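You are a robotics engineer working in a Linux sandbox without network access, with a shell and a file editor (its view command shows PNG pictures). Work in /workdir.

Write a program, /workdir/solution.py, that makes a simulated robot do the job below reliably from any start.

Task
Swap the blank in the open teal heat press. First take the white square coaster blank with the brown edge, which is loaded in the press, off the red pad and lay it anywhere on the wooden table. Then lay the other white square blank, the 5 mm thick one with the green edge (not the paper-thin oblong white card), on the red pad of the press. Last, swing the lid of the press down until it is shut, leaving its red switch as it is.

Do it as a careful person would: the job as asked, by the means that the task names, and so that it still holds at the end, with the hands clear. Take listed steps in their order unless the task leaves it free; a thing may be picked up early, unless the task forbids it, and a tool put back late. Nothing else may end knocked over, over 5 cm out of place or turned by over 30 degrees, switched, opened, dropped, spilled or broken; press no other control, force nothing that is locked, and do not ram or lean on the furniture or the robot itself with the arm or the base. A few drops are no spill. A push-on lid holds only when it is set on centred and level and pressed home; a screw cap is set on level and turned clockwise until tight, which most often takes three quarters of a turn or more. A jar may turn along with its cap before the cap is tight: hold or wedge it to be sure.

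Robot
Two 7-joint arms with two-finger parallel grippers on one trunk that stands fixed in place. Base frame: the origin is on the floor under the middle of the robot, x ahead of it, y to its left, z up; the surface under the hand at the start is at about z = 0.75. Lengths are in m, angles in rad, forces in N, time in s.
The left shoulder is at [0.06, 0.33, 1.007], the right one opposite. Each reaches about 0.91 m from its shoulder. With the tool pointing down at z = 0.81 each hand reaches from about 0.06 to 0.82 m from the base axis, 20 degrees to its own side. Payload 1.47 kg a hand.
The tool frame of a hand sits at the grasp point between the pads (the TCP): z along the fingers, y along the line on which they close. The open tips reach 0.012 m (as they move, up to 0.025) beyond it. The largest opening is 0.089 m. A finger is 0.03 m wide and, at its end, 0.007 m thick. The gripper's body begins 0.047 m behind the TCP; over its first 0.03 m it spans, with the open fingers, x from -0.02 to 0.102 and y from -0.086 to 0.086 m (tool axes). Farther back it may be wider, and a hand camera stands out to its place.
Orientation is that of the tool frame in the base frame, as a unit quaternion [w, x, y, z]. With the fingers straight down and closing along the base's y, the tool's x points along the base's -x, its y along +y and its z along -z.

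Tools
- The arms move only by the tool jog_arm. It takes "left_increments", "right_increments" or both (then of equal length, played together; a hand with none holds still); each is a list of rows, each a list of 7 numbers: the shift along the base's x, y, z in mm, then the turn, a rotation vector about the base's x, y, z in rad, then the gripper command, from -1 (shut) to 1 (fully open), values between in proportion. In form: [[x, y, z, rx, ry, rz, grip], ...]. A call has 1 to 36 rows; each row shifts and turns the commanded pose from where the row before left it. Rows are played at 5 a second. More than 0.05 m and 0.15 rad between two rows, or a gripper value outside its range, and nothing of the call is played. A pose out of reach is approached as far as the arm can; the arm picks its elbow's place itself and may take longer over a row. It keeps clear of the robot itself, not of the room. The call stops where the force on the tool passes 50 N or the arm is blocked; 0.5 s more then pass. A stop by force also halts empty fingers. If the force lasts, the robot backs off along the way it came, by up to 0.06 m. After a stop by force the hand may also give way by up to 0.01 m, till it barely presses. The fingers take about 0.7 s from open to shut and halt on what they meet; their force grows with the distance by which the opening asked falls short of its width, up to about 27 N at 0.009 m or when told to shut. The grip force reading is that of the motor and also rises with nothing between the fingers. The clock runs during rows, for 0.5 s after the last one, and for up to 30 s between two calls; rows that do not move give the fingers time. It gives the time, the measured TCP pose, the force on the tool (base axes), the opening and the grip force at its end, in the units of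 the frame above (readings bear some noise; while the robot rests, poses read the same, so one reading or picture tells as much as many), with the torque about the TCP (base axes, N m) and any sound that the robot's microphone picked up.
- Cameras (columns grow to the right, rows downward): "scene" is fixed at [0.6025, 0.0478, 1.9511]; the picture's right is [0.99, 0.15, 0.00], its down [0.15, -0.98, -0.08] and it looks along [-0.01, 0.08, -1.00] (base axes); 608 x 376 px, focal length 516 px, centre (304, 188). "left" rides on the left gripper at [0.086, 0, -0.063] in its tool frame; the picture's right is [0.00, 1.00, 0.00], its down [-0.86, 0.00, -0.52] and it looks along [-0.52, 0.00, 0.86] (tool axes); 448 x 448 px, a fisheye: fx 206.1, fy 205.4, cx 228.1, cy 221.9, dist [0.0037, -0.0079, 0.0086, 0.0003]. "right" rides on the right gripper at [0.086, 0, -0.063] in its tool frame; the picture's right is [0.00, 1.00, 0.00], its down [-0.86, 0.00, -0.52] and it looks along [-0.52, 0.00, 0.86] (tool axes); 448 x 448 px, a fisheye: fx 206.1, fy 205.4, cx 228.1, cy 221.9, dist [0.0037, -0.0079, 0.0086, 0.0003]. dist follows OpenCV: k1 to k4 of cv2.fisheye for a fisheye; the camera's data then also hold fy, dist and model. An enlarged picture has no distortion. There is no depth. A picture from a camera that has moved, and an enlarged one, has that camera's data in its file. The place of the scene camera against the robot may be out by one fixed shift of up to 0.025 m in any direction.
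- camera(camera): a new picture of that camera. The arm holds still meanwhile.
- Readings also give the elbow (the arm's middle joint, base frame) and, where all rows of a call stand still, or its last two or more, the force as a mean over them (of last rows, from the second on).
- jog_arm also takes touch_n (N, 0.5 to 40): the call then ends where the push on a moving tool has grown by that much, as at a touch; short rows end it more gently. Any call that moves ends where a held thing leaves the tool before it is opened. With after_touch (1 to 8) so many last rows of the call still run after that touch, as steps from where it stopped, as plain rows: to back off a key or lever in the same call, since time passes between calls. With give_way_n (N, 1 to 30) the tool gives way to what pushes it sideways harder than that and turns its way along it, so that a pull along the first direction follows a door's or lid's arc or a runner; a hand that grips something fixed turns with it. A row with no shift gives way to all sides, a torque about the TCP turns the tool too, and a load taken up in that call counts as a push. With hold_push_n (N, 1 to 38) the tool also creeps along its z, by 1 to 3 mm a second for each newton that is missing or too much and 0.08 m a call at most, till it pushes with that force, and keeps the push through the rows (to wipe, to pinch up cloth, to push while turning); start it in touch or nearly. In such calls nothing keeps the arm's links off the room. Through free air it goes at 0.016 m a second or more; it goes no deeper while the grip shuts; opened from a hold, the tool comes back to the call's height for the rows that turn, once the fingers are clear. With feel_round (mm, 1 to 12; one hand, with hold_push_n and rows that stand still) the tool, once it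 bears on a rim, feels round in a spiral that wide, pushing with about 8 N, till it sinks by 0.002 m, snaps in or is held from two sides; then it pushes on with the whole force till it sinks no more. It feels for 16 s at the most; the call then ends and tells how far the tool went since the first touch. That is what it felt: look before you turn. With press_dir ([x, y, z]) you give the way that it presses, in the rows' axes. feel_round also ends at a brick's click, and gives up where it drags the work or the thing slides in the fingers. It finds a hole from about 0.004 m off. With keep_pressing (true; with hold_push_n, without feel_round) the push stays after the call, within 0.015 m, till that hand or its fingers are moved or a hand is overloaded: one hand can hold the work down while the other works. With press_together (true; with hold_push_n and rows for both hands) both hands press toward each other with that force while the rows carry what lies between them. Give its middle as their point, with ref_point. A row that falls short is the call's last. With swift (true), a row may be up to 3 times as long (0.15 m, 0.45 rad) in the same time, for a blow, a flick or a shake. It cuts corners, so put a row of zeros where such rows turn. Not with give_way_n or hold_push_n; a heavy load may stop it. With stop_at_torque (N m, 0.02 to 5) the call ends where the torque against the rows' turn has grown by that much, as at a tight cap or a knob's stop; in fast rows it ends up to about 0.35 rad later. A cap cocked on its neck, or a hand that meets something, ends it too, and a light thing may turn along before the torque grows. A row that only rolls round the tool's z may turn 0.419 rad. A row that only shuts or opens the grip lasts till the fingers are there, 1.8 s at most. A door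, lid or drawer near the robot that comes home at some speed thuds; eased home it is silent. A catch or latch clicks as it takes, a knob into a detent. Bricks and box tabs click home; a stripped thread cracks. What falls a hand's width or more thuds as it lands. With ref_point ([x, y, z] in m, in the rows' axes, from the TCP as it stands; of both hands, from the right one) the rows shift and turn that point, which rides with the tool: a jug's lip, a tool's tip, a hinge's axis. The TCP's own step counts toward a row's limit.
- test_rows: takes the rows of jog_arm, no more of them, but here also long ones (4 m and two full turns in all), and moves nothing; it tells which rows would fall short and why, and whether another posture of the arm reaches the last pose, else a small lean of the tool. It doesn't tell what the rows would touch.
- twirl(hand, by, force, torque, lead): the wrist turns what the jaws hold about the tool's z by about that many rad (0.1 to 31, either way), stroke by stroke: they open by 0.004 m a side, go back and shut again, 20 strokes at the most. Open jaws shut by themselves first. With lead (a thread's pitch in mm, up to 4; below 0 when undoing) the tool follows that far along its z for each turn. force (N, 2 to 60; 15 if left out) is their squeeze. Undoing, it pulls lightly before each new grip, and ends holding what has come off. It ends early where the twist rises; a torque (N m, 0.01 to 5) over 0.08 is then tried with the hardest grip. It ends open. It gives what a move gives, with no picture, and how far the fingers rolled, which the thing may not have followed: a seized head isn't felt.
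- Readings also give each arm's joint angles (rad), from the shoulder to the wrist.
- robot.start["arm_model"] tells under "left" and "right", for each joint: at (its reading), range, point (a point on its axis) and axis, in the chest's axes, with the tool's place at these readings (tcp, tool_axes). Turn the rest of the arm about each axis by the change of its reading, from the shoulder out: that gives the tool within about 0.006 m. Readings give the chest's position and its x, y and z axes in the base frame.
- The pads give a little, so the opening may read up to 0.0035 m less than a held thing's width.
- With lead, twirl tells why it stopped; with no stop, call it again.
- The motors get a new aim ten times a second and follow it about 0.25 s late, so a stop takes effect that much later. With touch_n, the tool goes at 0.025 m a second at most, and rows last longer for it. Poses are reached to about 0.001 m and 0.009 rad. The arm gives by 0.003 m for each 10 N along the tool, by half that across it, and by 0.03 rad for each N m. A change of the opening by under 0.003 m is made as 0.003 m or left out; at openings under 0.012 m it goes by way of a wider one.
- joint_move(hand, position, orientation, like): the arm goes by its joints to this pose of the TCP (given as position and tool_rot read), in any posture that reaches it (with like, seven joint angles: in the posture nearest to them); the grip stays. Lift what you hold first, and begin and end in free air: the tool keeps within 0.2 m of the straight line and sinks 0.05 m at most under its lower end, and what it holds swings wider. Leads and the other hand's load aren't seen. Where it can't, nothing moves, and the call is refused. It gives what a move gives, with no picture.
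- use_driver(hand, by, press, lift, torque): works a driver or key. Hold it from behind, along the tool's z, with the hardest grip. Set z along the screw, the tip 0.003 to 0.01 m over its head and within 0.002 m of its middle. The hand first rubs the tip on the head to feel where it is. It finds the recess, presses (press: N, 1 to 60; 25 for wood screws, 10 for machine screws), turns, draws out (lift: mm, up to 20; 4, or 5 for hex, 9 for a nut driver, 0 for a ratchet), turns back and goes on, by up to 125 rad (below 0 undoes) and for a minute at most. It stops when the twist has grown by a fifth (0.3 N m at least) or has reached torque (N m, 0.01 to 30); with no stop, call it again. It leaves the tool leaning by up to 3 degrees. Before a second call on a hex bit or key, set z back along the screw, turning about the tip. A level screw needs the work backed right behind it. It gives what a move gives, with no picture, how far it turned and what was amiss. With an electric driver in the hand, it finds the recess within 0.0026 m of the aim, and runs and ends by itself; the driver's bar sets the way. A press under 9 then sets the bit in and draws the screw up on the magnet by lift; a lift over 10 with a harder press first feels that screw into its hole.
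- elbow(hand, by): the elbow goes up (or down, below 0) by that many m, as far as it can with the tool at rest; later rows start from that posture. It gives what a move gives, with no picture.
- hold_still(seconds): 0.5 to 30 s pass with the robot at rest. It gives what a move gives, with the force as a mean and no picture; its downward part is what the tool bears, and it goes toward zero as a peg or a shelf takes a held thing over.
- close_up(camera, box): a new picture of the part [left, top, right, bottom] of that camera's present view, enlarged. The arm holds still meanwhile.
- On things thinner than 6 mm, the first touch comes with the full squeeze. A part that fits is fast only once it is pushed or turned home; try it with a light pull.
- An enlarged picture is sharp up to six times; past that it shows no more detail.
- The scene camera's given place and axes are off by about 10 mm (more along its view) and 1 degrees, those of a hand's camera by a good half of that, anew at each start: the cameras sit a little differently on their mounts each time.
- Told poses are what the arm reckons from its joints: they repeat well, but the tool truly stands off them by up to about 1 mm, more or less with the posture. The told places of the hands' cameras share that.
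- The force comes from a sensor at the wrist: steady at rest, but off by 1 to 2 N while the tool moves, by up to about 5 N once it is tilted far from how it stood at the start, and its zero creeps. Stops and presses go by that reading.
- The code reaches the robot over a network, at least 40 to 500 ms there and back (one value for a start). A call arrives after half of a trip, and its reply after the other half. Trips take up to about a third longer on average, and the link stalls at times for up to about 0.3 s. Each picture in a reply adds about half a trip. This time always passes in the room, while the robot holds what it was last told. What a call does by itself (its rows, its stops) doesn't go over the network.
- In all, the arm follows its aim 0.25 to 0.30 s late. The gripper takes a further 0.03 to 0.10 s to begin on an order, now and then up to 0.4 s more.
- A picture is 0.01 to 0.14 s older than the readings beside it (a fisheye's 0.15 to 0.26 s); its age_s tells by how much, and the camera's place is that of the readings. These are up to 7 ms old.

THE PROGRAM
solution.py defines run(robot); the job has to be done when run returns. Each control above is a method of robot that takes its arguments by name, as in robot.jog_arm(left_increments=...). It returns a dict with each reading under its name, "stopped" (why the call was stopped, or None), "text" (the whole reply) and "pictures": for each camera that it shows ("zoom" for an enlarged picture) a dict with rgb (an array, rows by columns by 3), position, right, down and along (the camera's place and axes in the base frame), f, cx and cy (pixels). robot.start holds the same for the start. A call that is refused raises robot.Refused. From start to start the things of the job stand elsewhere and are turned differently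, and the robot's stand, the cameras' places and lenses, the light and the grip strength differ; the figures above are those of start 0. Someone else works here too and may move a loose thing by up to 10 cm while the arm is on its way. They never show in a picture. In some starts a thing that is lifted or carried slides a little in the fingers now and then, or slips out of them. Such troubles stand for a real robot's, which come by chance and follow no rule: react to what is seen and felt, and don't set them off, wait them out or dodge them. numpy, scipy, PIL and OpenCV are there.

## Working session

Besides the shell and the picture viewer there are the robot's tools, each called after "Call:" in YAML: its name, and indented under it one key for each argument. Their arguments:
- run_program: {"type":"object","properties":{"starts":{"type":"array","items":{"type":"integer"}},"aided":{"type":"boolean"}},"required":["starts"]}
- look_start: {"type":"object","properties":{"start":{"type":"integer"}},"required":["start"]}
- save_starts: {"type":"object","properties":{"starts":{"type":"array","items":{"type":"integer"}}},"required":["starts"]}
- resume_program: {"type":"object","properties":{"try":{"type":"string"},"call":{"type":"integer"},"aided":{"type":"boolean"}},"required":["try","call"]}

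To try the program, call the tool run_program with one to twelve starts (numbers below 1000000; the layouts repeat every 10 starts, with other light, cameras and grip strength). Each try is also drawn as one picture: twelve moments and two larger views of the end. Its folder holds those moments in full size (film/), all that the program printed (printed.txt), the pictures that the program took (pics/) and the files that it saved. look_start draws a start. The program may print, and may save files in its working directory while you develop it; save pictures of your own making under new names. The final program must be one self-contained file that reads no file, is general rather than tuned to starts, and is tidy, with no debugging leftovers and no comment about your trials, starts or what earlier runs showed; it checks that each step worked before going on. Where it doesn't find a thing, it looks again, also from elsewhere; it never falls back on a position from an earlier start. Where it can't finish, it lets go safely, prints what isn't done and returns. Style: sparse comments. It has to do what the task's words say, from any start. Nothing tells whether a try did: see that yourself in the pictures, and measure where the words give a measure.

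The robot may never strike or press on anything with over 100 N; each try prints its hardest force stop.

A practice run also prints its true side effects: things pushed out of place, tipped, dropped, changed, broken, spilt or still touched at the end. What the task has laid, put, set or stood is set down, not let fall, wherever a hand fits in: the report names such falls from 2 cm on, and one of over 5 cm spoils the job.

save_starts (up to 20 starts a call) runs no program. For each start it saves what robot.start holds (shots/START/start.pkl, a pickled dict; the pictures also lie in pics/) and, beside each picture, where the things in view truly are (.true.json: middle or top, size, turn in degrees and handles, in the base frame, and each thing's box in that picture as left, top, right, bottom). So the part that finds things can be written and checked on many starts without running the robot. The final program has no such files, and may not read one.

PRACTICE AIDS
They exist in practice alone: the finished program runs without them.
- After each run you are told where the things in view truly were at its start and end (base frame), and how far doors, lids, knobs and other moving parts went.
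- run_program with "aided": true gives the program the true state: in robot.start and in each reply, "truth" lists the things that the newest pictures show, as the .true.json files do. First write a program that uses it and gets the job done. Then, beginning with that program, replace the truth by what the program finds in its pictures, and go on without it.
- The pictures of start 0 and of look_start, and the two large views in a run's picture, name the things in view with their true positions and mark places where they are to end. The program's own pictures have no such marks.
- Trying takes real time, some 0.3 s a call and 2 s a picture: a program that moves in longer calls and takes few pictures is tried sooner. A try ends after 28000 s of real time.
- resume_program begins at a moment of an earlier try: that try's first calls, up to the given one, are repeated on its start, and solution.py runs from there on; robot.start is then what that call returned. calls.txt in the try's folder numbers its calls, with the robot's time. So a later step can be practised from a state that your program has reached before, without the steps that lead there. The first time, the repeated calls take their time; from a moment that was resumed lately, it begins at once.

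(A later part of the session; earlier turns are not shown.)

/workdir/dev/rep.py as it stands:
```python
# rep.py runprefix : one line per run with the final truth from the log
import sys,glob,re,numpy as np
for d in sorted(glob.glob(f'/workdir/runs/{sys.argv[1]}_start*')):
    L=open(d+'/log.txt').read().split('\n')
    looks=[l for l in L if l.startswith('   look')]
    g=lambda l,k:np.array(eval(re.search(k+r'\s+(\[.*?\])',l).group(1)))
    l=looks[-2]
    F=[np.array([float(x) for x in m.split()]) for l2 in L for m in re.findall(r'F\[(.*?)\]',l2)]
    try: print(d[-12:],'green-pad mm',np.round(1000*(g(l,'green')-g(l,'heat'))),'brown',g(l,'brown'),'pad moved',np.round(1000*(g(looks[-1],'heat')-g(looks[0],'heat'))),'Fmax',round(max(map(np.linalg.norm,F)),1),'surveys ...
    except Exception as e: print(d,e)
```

Call:
run_program:
  starts: [21,24,23,50,51,52,53,54,55,56,57,58]
  aided: true

```text
start 21: the program ran to its end; ended at 183 s after 123 calls; force stops 0; side effects: none; picture: runs/013_start21/film.png
truly, at the start (base frame, m): brown edged coaster blank middle [0.765, 0.144, 0.802], turned -179.0 degrees; craft table top [0.684, 0.448, 0.75], turned -179.0 degrees; green edged coaster blank middle [0.344, -0.154, 0.752], turned -128.0 degrees; heat press pad top [0.765, 0.144, 0.799], turned -179.0 degrees; heat press lid middle [0.866, 0.145, 0.93], turned to 79.9 degrees (shut -1.0, open 80.0)
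truly, at the end (base frame, m): brown edged coaster blank middle [0.538, 0.322, 0.752], turned -164.0 degrees; craft table top [0.684, 0.448, 0.75], turned -179.0 degrees; heat press pad top [0.765, 0.144, 0.799], turned -179.0 degrees; heat press lid middle [0.774, 0.144, 0.83], turned to -0.1 degrees (shut -1.0, open 80.0); heat press switch middle [0.659, 0.083, 0.798], slid to 0.0 (shut 0.0, open 0.016); heat press platen middle [0.765, 0.144, 0.809], turned to 0.1 degrees (shut -2.0, open 2.0); brush water glass middle [0.764, -0.146, 0.8], turned -179.0 degrees; flower transfer sheet middle [0.722, -0.032, 0.75], turned -75.0 degrees; sponge middle [0.616, -0.338, 0.766]; heat press middle [0.77, 0.144, 0.795], turned -179.0 degrees; glue stick middle [0.625, 0.522, 0.798], turned -179.0 degrees; colored pencil middle [0.823, 0.387, 0.82], turned 176.0 degrees; colored pencil middle [0.823, 0.395, 0.82], turned -179.0 degrees; colored pencil middle [0.823, 0.402, 0.82], turned -175.0 degrees; pen pot middle [0.806, 0.395, 0.799], turned -179.0 degrees
truly, parts that move: heat press lid turns from -1 (shut) to 80 (open) degrees: 79.9 at the start, -0.1 to 80 on the way, -0.1 at the end; heat press platen turns from -2 (shut) to 2 (open) degrees: -0 at the start, -0.1 to 0.1 on the way, 0.1 at the end; heat press switch slides from 0 (shut) to 16 (open) mm: 0 at the start, 0 to 0 on the way, 0 at the end; hole punch lever turns from 0 (shut) to 16 (open) degrees: -0 at the start, -0 to -0 on the way, -0 at the end
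carry slide carry lower The blanks are swapped and the lid is shut.

start 24: the program ran to its end; ended at 220 s after 123 calls; force stops 0; side effects: none; picture: runs/013_start24/film.png
truly, at the start (base frame, m): brown edged coaster blank middle [0.794, 0.145, 0.802], turned -176.0 degrees; craft table top [0.695, 0.444, 0.75], turned -176.0 degrees; green edged coaster blank middle [0.403, -0.19, 0.752], turned -10.0 degrees; heat press pad top [0.794, 0.145, 0.799], turned -176.0 degrees; heat press lid middle [0.895, 0.153, 0.93], turned to 79.9 degrees (shut -1.0, open 80.0)
truly, at the end (base frame, m): brown edged coaster blank middle [0.557, 0.305, 0.752], turned -165.0 degrees; craft table top [0.695, 0.444, 0.75], turned -176.0 degrees; heat press pad top [0.795, 0.145, 0.799], turned -176.0 degrees; heat press lid middle [0.803, 0.146, 0.83], turned to -0.1 degrees (shut -1.0, open 80.0); heat press switch middle [0.692, 0.078, 0.798], slid to 0.0 (shut 0.0, open 0.016); heat press platen middle [0.795, 0.145, 0.809], turned to 0.1 degrees (shut -2.0, open 2.0); brush water glass middle [0.81, -0.144, 0.8], turned -176.0 degrees; flower transfer sheet middle [0.762, -0.033, 0.75], turned -72.0 degrees; sponge middle [0.674, -0.345, 0.766]; heat press middle [0.8, 0.145, 0.795], turned -176.0 degrees; glue stick middle [0.632, 0.514, 0.798], turned -176.0 degrees; colored pencil middle [0.838, 0.392, 0.82], turned 180.0 degrees
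truly, parts that move: heat press lid turns from -1 (shut) to 80 (open) degrees: 79.9 at the start, -0.1 to 80 on the way, -0.1 at the end; heat press switch slides from 0 (shut) to 16 (open) mm: 0 at the start, 0 to 0 on the way, 0 at the end; heat press platen turns from -2 (shut) to 2 (open) degrees: -0 at the start, -0.1 to 0.1 on the way, 0.1 at the end
carry slide carry lower The blanks are swapped and the lid is shut.

start 23: the program ran to its end; ended at 193 s after 123 calls; force stops 0; side effects: none; picture: runs/013_start23/film.png
truly, at the start (base frame, m): brown edged coaster blank middle [0.782, 0.067, 0.802], turned 177.0 degrees; craft table top [0.719, 0.375, 0.75], turned 177.0 degrees; green edged coaster blank middle [0.616, -0.133, 0.752], turned 97.0 degrees; heat press pad top [0.782, 0.067, 0.799], turned 177.0 degrees; heat press lid middle [0.883, 0.063, 0.93], turned to 79.9 degrees (shut -1.0, open 80.0)
truly, at the end (base frame, m): brown edged coaster blank middle [0.565, 0.259, 0.752], turned -168.0 degrees; craft table top [0.719, 0.375, 0.75], turned 177.0 degrees; heat press pad top [0.782, 0.067, 0.799], turned 177.0 degrees; heat press lid middle [0.791, 0.067, 0.83], turned to -0.1 degrees (shut -1.0, open 80.0); heat press switch middle [0.672, 0.012, 0.798], slid to 0.0 (shut 0.0, open 0.016); flower transfer sheet middle [0.729, -0.106, 0.75], turned -79.0 degrees; brush water glass middle [0.764, -0.222, 0.8], turned 177.0 degrees; glue stick middle [0.664, 0.453, 0.798], turned 177.0 degrees; heat press platen middle [0.782, 0.067, 0.809], turned to 0.1 degrees (shut -2.0, open 2.0); heat press middle [0.787, 0.067, 0.795], turned 177.0 degrees; colored pencil middle [0.854, 0.307, 0.82], turned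 173.0 degrees; sponge middle [0.606, -0.405, 0.766]; colored pencil middle [0.855, 0.314, 0.82], turned 177.0 degrees; colored pencil middle [0.854, 0.322, 0.82], turned -178.0 degrees; pen pot middle [0.838, 0.315, 0.799], turned 177.0 degrees
truly, parts that move: heat press lid turns from -1 (shut) to 80 (open) degrees: 79.9 at the start, -0.1 to 80 on the way, -0.1 at the end; heat press platen turns from -2 (shut) to 2 (open) degrees: -0 at the start, -0.1 to 0.1 on the way, 0.1 at the end; heat press switch slides from 0 (shut) to 16 (open) mm: 0 at the start, 0 to 0 on the way, 0 at the end
carry slide carry lower The blanks are swapped and the lid is shut.

start 50: the program ran to its end; ended at 200 s after 123 calls; force stops 0; side effects: none; picture: runs/013_start50/film.png
truly, at the start (base frame, m): brown edged coaster blank middle [0.736, 0.213, 0.802], turned -176.0 degrees; craft table top [0.636, 0.512, 0.75], turned -176.0 degrees; green edged coaster blank middle [0.329, -0.025, 0.752], turned 143.0 degrees; heat press pad top [0.736, 0.213, 0.799], turned -176.0 degrees; heat press lid middle [0.837, 0.221, 0.93], turned to 79.9 degrees (shut -1.0, open 80.0)
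truly, at the end (base frame, m): brown edged coaster blank middle [0.548, -0.02, 0.752], turned 179.0 degrees; craft table top [0.636, 0.512, 0.75], turned -176.0 degrees; heat press pad top [0.735, 0.213, 0.799], turned -176.0 degrees; heat press lid middle [0.744, 0.214, 0.83], turned to -0.1 degrees (shut -1.0, open 80.0); heat press switch middle [0.633, 0.146, 0.798], slid to 0.0 (shut 0.0, open 0.016); heat press platen middle [0.735, 0.213, 0.809], turned to 0.1 degrees (shut -2.0, open 2.0); sponge middle [0.616, -0.277, 0.766]; brush water glass middle [0.752, -0.076, 0.8], turned -176.0 degrees; heat press middle [0.74, 0.214, 0.795], turned -176.0 degrees; flower transfer sheet middle [0.704, 0.035, 0.75], turned -72.0 degrees; art brush middle [0.746, -0.267, 0.755], turned -91.0 degrees; colored pencil middle [0.779, 0.46, 0.82], turned 180.0 degrees; colored pencil middle [0.779, 0.467, 0.82], turned -176.0 degrees; colored pencil middle [0.778, 0.474, 0.82], turned -171.0 degrees
truly, parts that move: heat press lid turns from -1 (shut) to 80 (open) degrees: 79.9 at the start, -0.1 to 80 on the way, -0.1 at the end; heat press platen turns from -2 (shut) to 2 (open) degrees: -0 at the start, -0.1 to 0.1 on the way, 0.1 at the end; heat press switch slides from 0 (shut) to 16 (open) mm: 0 at the start, 0 to 0 on the way, 0 at the end
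carry slide carry lower The blanks are swapped and the lid is shut.

start 51: the program ran to its end; ended at 292 s after 166 calls; force stops 0; side effects: none; picture: runs/013_start51/film.png
truly, at the start (base frame, m): brown edged coaster blank middle [0.765, 0.144, 0.802], turned -179.0 degrees; craft table top [0.684, 0.448, 0.75], turned -179.0 degrees; green edged coaster blank middle [0.344, -0.154, 0.752], turned -128.0 degrees; heat press pad top [0.765, 0.144, 0.799], turned -179.0 degrees; heat press lid middle [0.866, 0.146, 0.93], turned to 79.9 degrees (shut -1.0, open 80.0)
truly, at the end (base frame, m): brown edged coaster blank middle [0.536, 0.321, 0.752], turned -165.0 degrees; craft table top [0.684, 0.448, 0.75], turned -179.0 degrees; heat press pad top [0.765, 0.144, 0.799], turned -179.0 degrees; heat press lid middle [0.773, 0.144, 0.83], turned to -0.1 degrees (shut -1.0, open 80.0); heat press switch middle [0.658, 0.083, 0.798], slid to 0.0 (shut 0.0, open 0.016); heat press platen middle [0.765, 0.144, 0.809], turned to 0.1 degrees (shut -2.0, open 2.0); brush water glass middle [0.764, -0.146, 0.8], turned -179.0 degrees; flower transfer sheet middle [0.722, -0.031, 0.75], turned -75.0 degrees; sponge middle [0.616, -0.338, 0.766]; heat press middle [0.77, 0.144, 0.795], turned -179.0 degrees; glue stick middle [0.625, 0.522, 0.798], turned -179.0 degrees; colored pencil middle [0.823, 0.388, 0.82], turned 176.0 degrees; colored pencil middle [0.823, 0.395, 0.82], turned -179.0 degrees; colored pencil middle [0.822, 0.402, 0.82], turned -175.0 degrees; pen pot middle [0.806, 0.395, 0.799], turned -179.0 degrees
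truly, parts that move: heat press lid turns from -1 (shut) to 80 (open) degrees: 79.9 at the start, -0.1 to 79.9 on the way, -0.1 at the end; heat press switch slides from 0 (shut) to 16 (open) mm: 0 at the start, 0 to 0 on the way, 0 at the end; heat press platen turns from -2 (shut) to 2 (open) degrees: -0 at the start, -0.2 to 0.1 on the way, 0.1 at the end; hole punch lever turns from 0 (shut) to 16 (open) degrees: -0 at the start, -0 to -0 on the way, -0 at the end
carry !still_there slide carry slide carry lower The blanks are swapped and the lid is shut.

start 52: the program ran to its end; ended at 218 s after 141 calls; force stops 0; side effects: none; picture: runs/013_start52/film.png
truly, at the start (base frame, m): brown edged coaster blank middle [0.742, 0.125, 0.802], turned 180.0 degrees; craft table top [0.668, 0.43, 0.75], turned 180.0 degrees; green edged coaster blank middle [0.513, -0.114, 0.752], turned -162.0 degrees; heat press pad top [0.742, 0.125, 0.799], turned 180.0 degrees; heat press lid middle [0.844, 0.124, 0.93], turned to 79.9 degrees (shut -1.0, open 80.0)
truly, at the end (base frame, m): brown edged coaster blank middle [0.518, 0.308, 0.752], turned -165.0 degrees; craft table top [0.668, 0.43, 0.75], turned 180.0 degrees; heat press pad top [0.742, 0.125, 0.799], turned 180.0 degrees; heat press lid middle [0.751, 0.125, 0.83], turned to -0.1 degrees (shut -1.0, open 80.0); heat press switch middle [0.634, 0.066, 0.798], slid to 0.0 (shut 0.0, open 0.016); heat press platen middle [0.742, 0.125, 0.809], turned to 0.1 degrees (shut -2.0, open 2.0); brush water glass middle [0.735, -0.165, 0.8], turned 180.0 degrees; flower transfer sheet middle [0.696, -0.05, 0.75], turned -76.0 degrees; heat press middle [0.747, 0.125, 0.795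], turned 180.0 degrees; sponge middle [0.583, -0.354, 0.766]; glue stick middle [0.61, 0.506, 0.798], turned 180.0 degrees; colored pencil middle [0.805, 0.367, 0.82], turned 175.0 degrees; colored pencil middle [0.806, 0.374, 0.82], turned 180.0 degrees; colored pencil middle [0.806, 0.382, 0.82], turned -176.0 degrees; pen pot middle [0.789, 0.374, 0.799], turned 180.0 degrees; flower transfer sheet middle [0.801, -0.056, 0.75], turned -103.0 degrees
truly, parts that move: heat press lid turns from -1 (shut) to 80 (open) degrees: 79.9 at the start, -0.1 to 79.9 on the way, -0.1 at the end; heat press switch slides from 0 (shut) to 16 (open) mm: 0 at the start, 0 to 0 on the way, 0 at the end; heat press platen turns from -2 (shut) to 2 (open) degrees: -0 at the start, -0.1 to 0.1 on the way, 0.1 at the end
carry slide !still_there slide carry lower The blanks are swapped and the lid is shut.

start 53: the program ran to its end; ended at 236 s after 166 calls; force stops 0; side effects: none; picture: runs/013_start53/film.png
truly, at the start (base frame, m): brown edged coaster blank middle [0.782, 0.067, 0.802], turned 177.0 degrees; craft table top [0.719, 0.375, 0.75], turned 177.0 degrees; green edged coaster blank middle [0.616, -0.133, 0.752], turned 97.0 degrees; heat press pad top [0.782, 0.067, 0.799], turned 177.0 degrees; heat press lid middle [0.883, 0.062, 0.93], turned to 79.9 degrees (shut -1.0, open 80.0)
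truly, at the end (base frame, m): brown edged coaster blank middle [0.564, 0.255, 0.752], turned -169.0 degrees; craft table top [0.719, 0.375, 0.75], turned 177.0 degrees; heat press pad top [0.782, 0.067, 0.799], turned 177.0 degrees; heat press lid middle [0.791, 0.067, 0.83], turned to -0.1 degrees (shut -1.0, open 80.0); heat press switch middle [0.672, 0.012, 0.798], slid to 0.0 (shut 0.0, open 0.016); flower transfer sheet middle [0.729, -0.106, 0.75], turned -79.0 degrees; brush water glass middle [0.764, -0.222, 0.8], turned 177.0 degrees; glue stick middle [0.664, 0.453, 0.798], turned 177.0 degrees; heat press platen middle [0.782, 0.067, 0.809], turned to 0.1 degrees (shut -2.0, open 2.0); heat press middle [0.787, 0.067, 0.795], turned 177.0 degrees; colored pencil middle [0.854, 0.307, 0.82], turned 173.0 degrees; sponge middle [0.606, -0.406, 0.766]; colored pencil middle [0.855, 0.314, 0.82], turned 177.0 degrees; colored pencil middle [0.855, 0.321, 0.82], turned -178.0 degrees; pen pot middle [0.838, 0.315, 0.799], turned 177.0 degrees
truly, parts that move: heat press lid turns from -1 (shut) to 80 (open) degrees: 79.9 at the start, -0.1 to 79.9 on the way, -0.1 at the end; heat press platen turns from -2 (shut) to 2 (open) degrees: -0 at the start, -0.1 to 0.1 on the way, 0.1 at the end; heat press switch slides from 0 (shut) to 16 (open) mm: 0 at the start, 0 to 0 on the way, 0 at the end; hole punch lever turns from 0 (shut) to 16 (open) degrees: -0 at the start, -0 to -0 on the way, -0 at the end
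carry !still_there slide carry slide carry lower The blanks are swapped and the lid is shut.

start 54: the program ran to its end; ended at 270 s after 166 calls; force stops 0; side effects: none; picture: runs/013_start54/film.png
truly, at the start (base frame, m): brown edged coaster blank middle [0.794, 0.145, 0.802], turned -176.0 degrees; craft table top [0.695, 0.444, 0.75], turned -176.0 degrees; green edged coaster blank middle [0.403, -0.19, 0.752], turned -10.0 degrees; heat press pad top [0.794, 0.145, 0.799], turned -176.0 degrees; heat press lid middle [0.895, 0.153, 0.93], turned to 79.9 degrees (shut -1.0, open 80.0)
truly, at the end (base frame, m): brown edged coaster blank middle [0.557, 0.308, 0.752], turned -166.0 degrees; craft table top [0.695, 0.444, 0.75], turned -176.0 degrees; heat press pad top [0.794, 0.145, 0.799], turned -176.0 degrees; heat press lid middle [0.803, 0.146, 0.83], turned to -0.1 degrees (shut -1.0, open 80.0); heat press switch middle [0.692, 0.078, 0.798], slid to 0.0 (shut 0.0, open 0.016); heat press platen middle [0.794, 0.145, 0.809], turned to 0.1 degrees (shut -2.0, open 2.0); brush water glass middle [0.81, -0.144, 0.8], turned -176.0 degrees; flower transfer sheet middle [0.762, -0.033, 0.75], turned -72.0 degrees; sponge middle [0.674, -0.345, 0.766]; heat press middle [0.799, 0.146, 0.795], turned -176.0 degrees; glue stick middle [0.632, 0.514, 0.798], turned -176.0 degrees; colored pencil middle [0.838, 0.392, 0.82], turned 180.0 degrees
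truly, parts that move: heat press lid turns from -1 (shut) to 80 (open) degrees: 79.9 at the start, -0.1 to 80 on the way, -0.1 at the end; heat press platen turns from -2 (shut) to 2 (open) degrees: -0 at the start, -0.1 to 0.1 on the way, 0.1 at the end; heat press switch slides from 0 (shut) to 16 (open) mm: 0 at the start, 0 to 0 on the way, 0 at the end
carry !still_there slide carry slide carry lower The blanks are swapped and the lid is shut.

start 55: the program ran to its end; ended at 188 s after 123 calls; force stops 0; side effects: none; picture: runs/013_start55/film.png
truly, at the start (base frame, m): brown edged coaster blank middle [0.766, 0.064, 0.802], turned 174.0 degrees; craft table top [0.722, 0.375, 0.75], turned 174.0 degrees; green edged coaster blank middle [0.453, 0.006, 0.752], turned -76.0 degrees; heat press pad top [0.766, 0.064, 0.799], turned 174.0 degrees; heat press lid middle [0.867, 0.053, 0.93], turned to 79.9 degrees (shut -1.0, open 80.0)
truly, at the end (base frame, m): brown edged coaster blank middle [0.56, 0.264, 0.752], turned -168.0 degrees; craft table top [0.722, 0.375, 0.75], turned 174.0 degrees; heat press pad top [0.766, 0.063, 0.799], turned 174.0 degrees; heat press lid middle [0.775, 0.063, 0.83], turned to -0.1 degrees (shut -1.0, open 80.0); heat press switch middle [0.654, 0.015, 0.798], slid to 0.0 (shut 0.0, open 0.016); brush water glass middle [0.73, -0.224, 0.8], turned 174.0 degrees; flower transfer sheet middle [0.703, -0.106, 0.75], turned -82.0 degrees; heat press platen middle [0.766, 0.063, 0.809], turned to 0.1 degrees (shut -2.0, open 2.0); glue stick middle [0.673, 0.456, 0.798], turned 174.0 degrees; heat press middle [0.771, 0.063, 0.795], turned 174.0 degrees; sponge middle [0.561, -0.397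, 0.766]; colored pencil middle [0.853, 0.298, 0.82], turned 169.0 degrees; colored pencil middle [0.854, 0.305, 0.82], turned 174.0 degrees; colored pencil middle [0.855, 0.313, 0.82], turned 178.0 degrees; flower transfer sheet middle [0.807, -0.122, 0.75], turned -109.0 degrees; pen pot middle [0.838, 0.307, 0.799], turned 174.0 degrees
truly, parts that move: heat press lid turns from -1 (shut) to 80 (open) degrees: 79.9 at the start, -0.1 to 80 on the way, -0.1 at the end; heat press switch slides from 0 (shut) to 16 (open) mm: 0 at the start, 0 to 0 on the way, 0 at the end; heat press platen turns from -2 (shut) to 2 (open) degrees: -0 at the start, -0.1 to 0.1 on the way, 0.1 at the end
carry slide carry lower The blanks are swapped and the lid is shut.

start 56: the program ran to its end; ended at 245 s after 165 calls; force stops 0; side effects: none; picture: runs/013_start56/film.png
truly, at the start (base frame, m): brown edged coaster blank middle [0.784, 0.139, 0.802], turned -179.0 degrees; craft table top [0.702, 0.442, 0.75], turned -179.0 degrees; green edged coaster blank middle [0.547, 0.079, 0.752], turned -63.0 degrees; heat press pad top [0.784, 0.139, 0.799], turned -179.0 degrees; heat press lid middle [0.885, 0.14, 0.93], turned to 79.9 degrees (shut -1.0, open 80.0)
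truly, at the end (base frame, m): brown edged coaster blank middle [0.556, 0.316, 0.752], turned -165.0 degrees; craft table top [0.702, 0.442, 0.75], turned -179.0 degrees; heat press pad top [0.783, 0.139, 0.799], turned -179.0 degrees; heat press lid middle [0.792, 0.139, 0.83], turned to -0.1 degrees (shut -1.0, open 80.0); heat press switch middle [0.677, 0.077, 0.798], slid to 0.0 (shut 0.0, open 0.016); heat press platen middle [0.783, 0.139, 0.809], turned to 0.1 degrees (shut -2.0, open 2.0); brush water glass middle [0.783, -0.151, 0.8], turned -179.0 degrees; flower transfer sheet middle [0.741, -0.037, 0.75], turned -75.0 degrees; sponge middle [0.636, -0.344, 0.766]; heat press middle [0.788, 0.139, 0.795], turned -179.0 degrees; glue stick middle [0.643, 0.516, 0.798], turned -179.0 degrees; colored pencil middle [0.841, 0.382, 0.82], turned 176.0 degrees; colored pencil middle [0.841, 0.39, 0.82], turned -179.0 degrees
truly, parts that move: heat press lid turns from -1 (shut) to 80 (open) degrees: 79.9 at the start, -0.1 to 79.9 on the way, -0.1 at the end; heat press switch slides from 0 (shut) to 16 (open) mm: 0 at the start, 0 to 0 on the way, 0 at the end; heat press platen turns from -2 (shut) to 2 (open) degrees: -0 at the start, -0.1 to 0.1 on the way, 0.1 at the end
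carry !still_there slide carry slide carry lower The blanks are swapped and the lid is shut.

start 57: the program ran to its end; ended at 210 s after 122 calls; force stops 0; side effects: none; picture: runs/013_start57/film.png
truly, at the start (base frame, m): brown edged coaster blank middle [0.73, 0.152, 0.802], turned -177.0 degrees; craft table top [0.639, 0.453, 0.75], turned -177.0 degrees; green edged coaster blank middle [0.377, 0.194, 0.752], turned -125.0 degrees; heat press pad top [0.73, 0.152, 0.799], turned -177.0 degrees; heat press lid middle [0.831, 0.157, 0.93], turned to 79.9 degrees (shut -1.0, open 80.0)
truly, at the end (base frame, m): brown edged coaster blank middle [0.535, -0.038, 0.752], turned 179.0 degrees; craft table top [0.639, 0.453, 0.75], turned -177.0 degrees; heat press pad top [0.73, 0.152, 0.799], turned -177.0 degrees; heat press lid middle [0.739, 0.153, 0.83], turned to -0.1 degrees (shut -1.0, open 80.0); heat press switch middle [0.626, 0.087, 0.798], slid to 0.0 (shut 0.0, open 0.016); heat press platen middle [0.73, 0.152, 0.809], turned to 0.1 degrees (shut -2.0, open 2.0); brush water glass middle [0.738, -0.138, 0.8], turned -177.0 degrees; heat press middle [0.735, 0.152, 0.795], turned -177.0 degrees; flower transfer sheet middle [0.693, -0.025, 0.75], turned -73.0 degrees; sponge middle [0.597, -0.334, 0.766]; colored pencil middle [0.78, 0.397, 0.82], turned 178.0 degrees; colored pencil middle [0.78, 0.405, 0.82], turned -177.0 degrees; colored pencil middle [0.78, 0.412, 0.82], turned -173.0 degrees; pen pot middle [0.764, 0.404, 0.799], turned -177.0 degrees; glue stick middle [0.578, 0.526, 0.798], turned -177.0 degrees; flower transfer sheet middle [0.798, -0.025, 0.75], turned -100.0 degrees
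truly, parts that move: heat press lid turns from -1 (shut) to 80 (open) degrees: 79.9 at the start, -0.1 to 79.9 on the way, -0.1 at the end; heat press switch slides from 0 (shut) to 16 (open) mm: 0 at the start, 0 to 0 on the way, 0 at the end; heat press platen turns from -2 (shut) to 2 (open) degrees: -0 at the start, -0.1 to 0.1 on the way, 0.1 at the end
carry slide carry lower The blanks are swapped and the lid is shut.

start 58: the program ran to its end; ended at 324 s after 174 calls; force stops 0; side effects: none; picture: runs/013_start58/film.png
truly, at the start (base frame, m): brown edged coaster blank middle [0.787, 0.175, 0.802], turned -174.0 degrees; craft table top [0.676, 0.469, 0.75], turned -174.0 degrees; green edged coaster blank middle [0.491, -0.059, 0.752], turned 18.0 degrees; heat press pad top [0.787, 0.175, 0.799], turned -174.0 degrees; heat press lid middle [0.888, 0.186, 0.93], turned to 79.9 degrees (shut -1.0, open 80.0)
truly, at the end (base frame, m): brown edged coaster blank middle [0.542, 0.331, 0.752], turned -165.0 degrees; craft table top [0.676, 0.469, 0.75], turned -174.0 degrees; heat press pad top [0.787, 0.174, 0.799], turned -174.0 degrees; heat press lid middle [0.795, 0.175, 0.83], turned to -0.1 degrees (shut -1.0, open 80.0); heat press platen middle [0.787, 0.174, 0.809], turned to 0.1 degrees (shut -2.0, open 2.0); sponge middle [0.687, -0.32, 0.766]; heat press middle [0.792, 0.175, 0.795], turned -174.0 degrees; brush water glass middle [0.814, -0.114, 0.8], turned -174.0 degrees; flower transfer sheet middle [0.762, -0.004, 0.75], turned -70.0 degrees; glue stick middle [0.61, 0.537, 0.798], turned -174.0 degrees; colored pencil middle [0.82, 0.422, 0.82], turned -178.0 degrees
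truly, parts that move: heat press lid turns from -1 (shut) to 80 (open) degrees: 79.9 at the start, -0.1 to 80 on the way, -0.1 at the end; heat press switch slides from 0 (shut) to 16 (open) mm: 0 at the start, 0 to 0 on the way, 0 at the end; heat press platen turns from -2 (shut) to 2 (open) degrees: -0 at the start, -0.2 to 0.1 on the way, 0.1 at the end
slide carry slide carry slide lower The blanks are swapped and the lid is shut.
```

```bash
cd /workdir && python3 dev/rep.py 013
```

```text
/013_start21 green-pad mm [-1. -2.  3.] brown [0.538 0.322 0.752] pad moved [0. 0. 0.] Fmax 10.6 surveys 4 multi 0
/013_start23 green-pad mm [-7. -1.  3.] brown [0.565 0.259 0.752] pad moved [0. 0. 0.] Fmax 10.1 surveys 4 multi 0
/013_start24 green-pad mm [ 0. -3.  3.] brown [0.557 0.305 0.752] pad moved [1. 0. 0.] Fmax 11.5 surveys 4 multi 0
/013_start50 green-pad mm [2. 3. 3.] brown [ 0.548 -0.02   0.752] pad moved [-1.  0.  0.] Fmax 13.6 surveys 4 multi 0
/013_start51 green-pad mm [1. 0. 3.] brown [0.536 0.321 0.752] pad moved [0. 0. 0.] Fmax 12.1 surveys 6 multi 0
/013_start52 green-pad mm [ 2. -2.  3.] brown [0.518 0.308 0.752] pad moved [0. 0. 0.] Fmax 10.1 surveys 5 multi 0
/013_start53 green-pad mm [1. 2. 3.] brown [0.564 0.255 0.752] pad moved [0. 0. 0.] Fmax 11.1 surveys 6 multi 0
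/013_start54 green-pad mm [-2.  0.  3.] brown [0.557 0.308 0.752] pad moved [0. 0. 0.] Fmax 11.0 surveys 6 multi 0
/013_start55 green-pad mm [4. 1. 3.] brown [0.56  0.264 0.752] pad moved [ 0. -1.  0.] Fmax 9.7 surveys 4 multi 0
/013_start56 green-pad mm [3. 3. 3.] brown [0.556 0.316 0.752] pad moved [-1.  0.  0.] Fmax 11.7 surveys 6 multi 0
/013_start57 green-pad mm [-4.  3.  3.] brown [ 0.535 -0.038  0.752] pad moved [0. 0. 0.] Fmax 11.1 surveys 4 multi 0
/013_start58 green-pad mm [1. 1. 3.] brown [0.542 0.331 0.752] pad moved [ 0. -1.  0.] Fmax 12.8 surveys 6 multi 0
```

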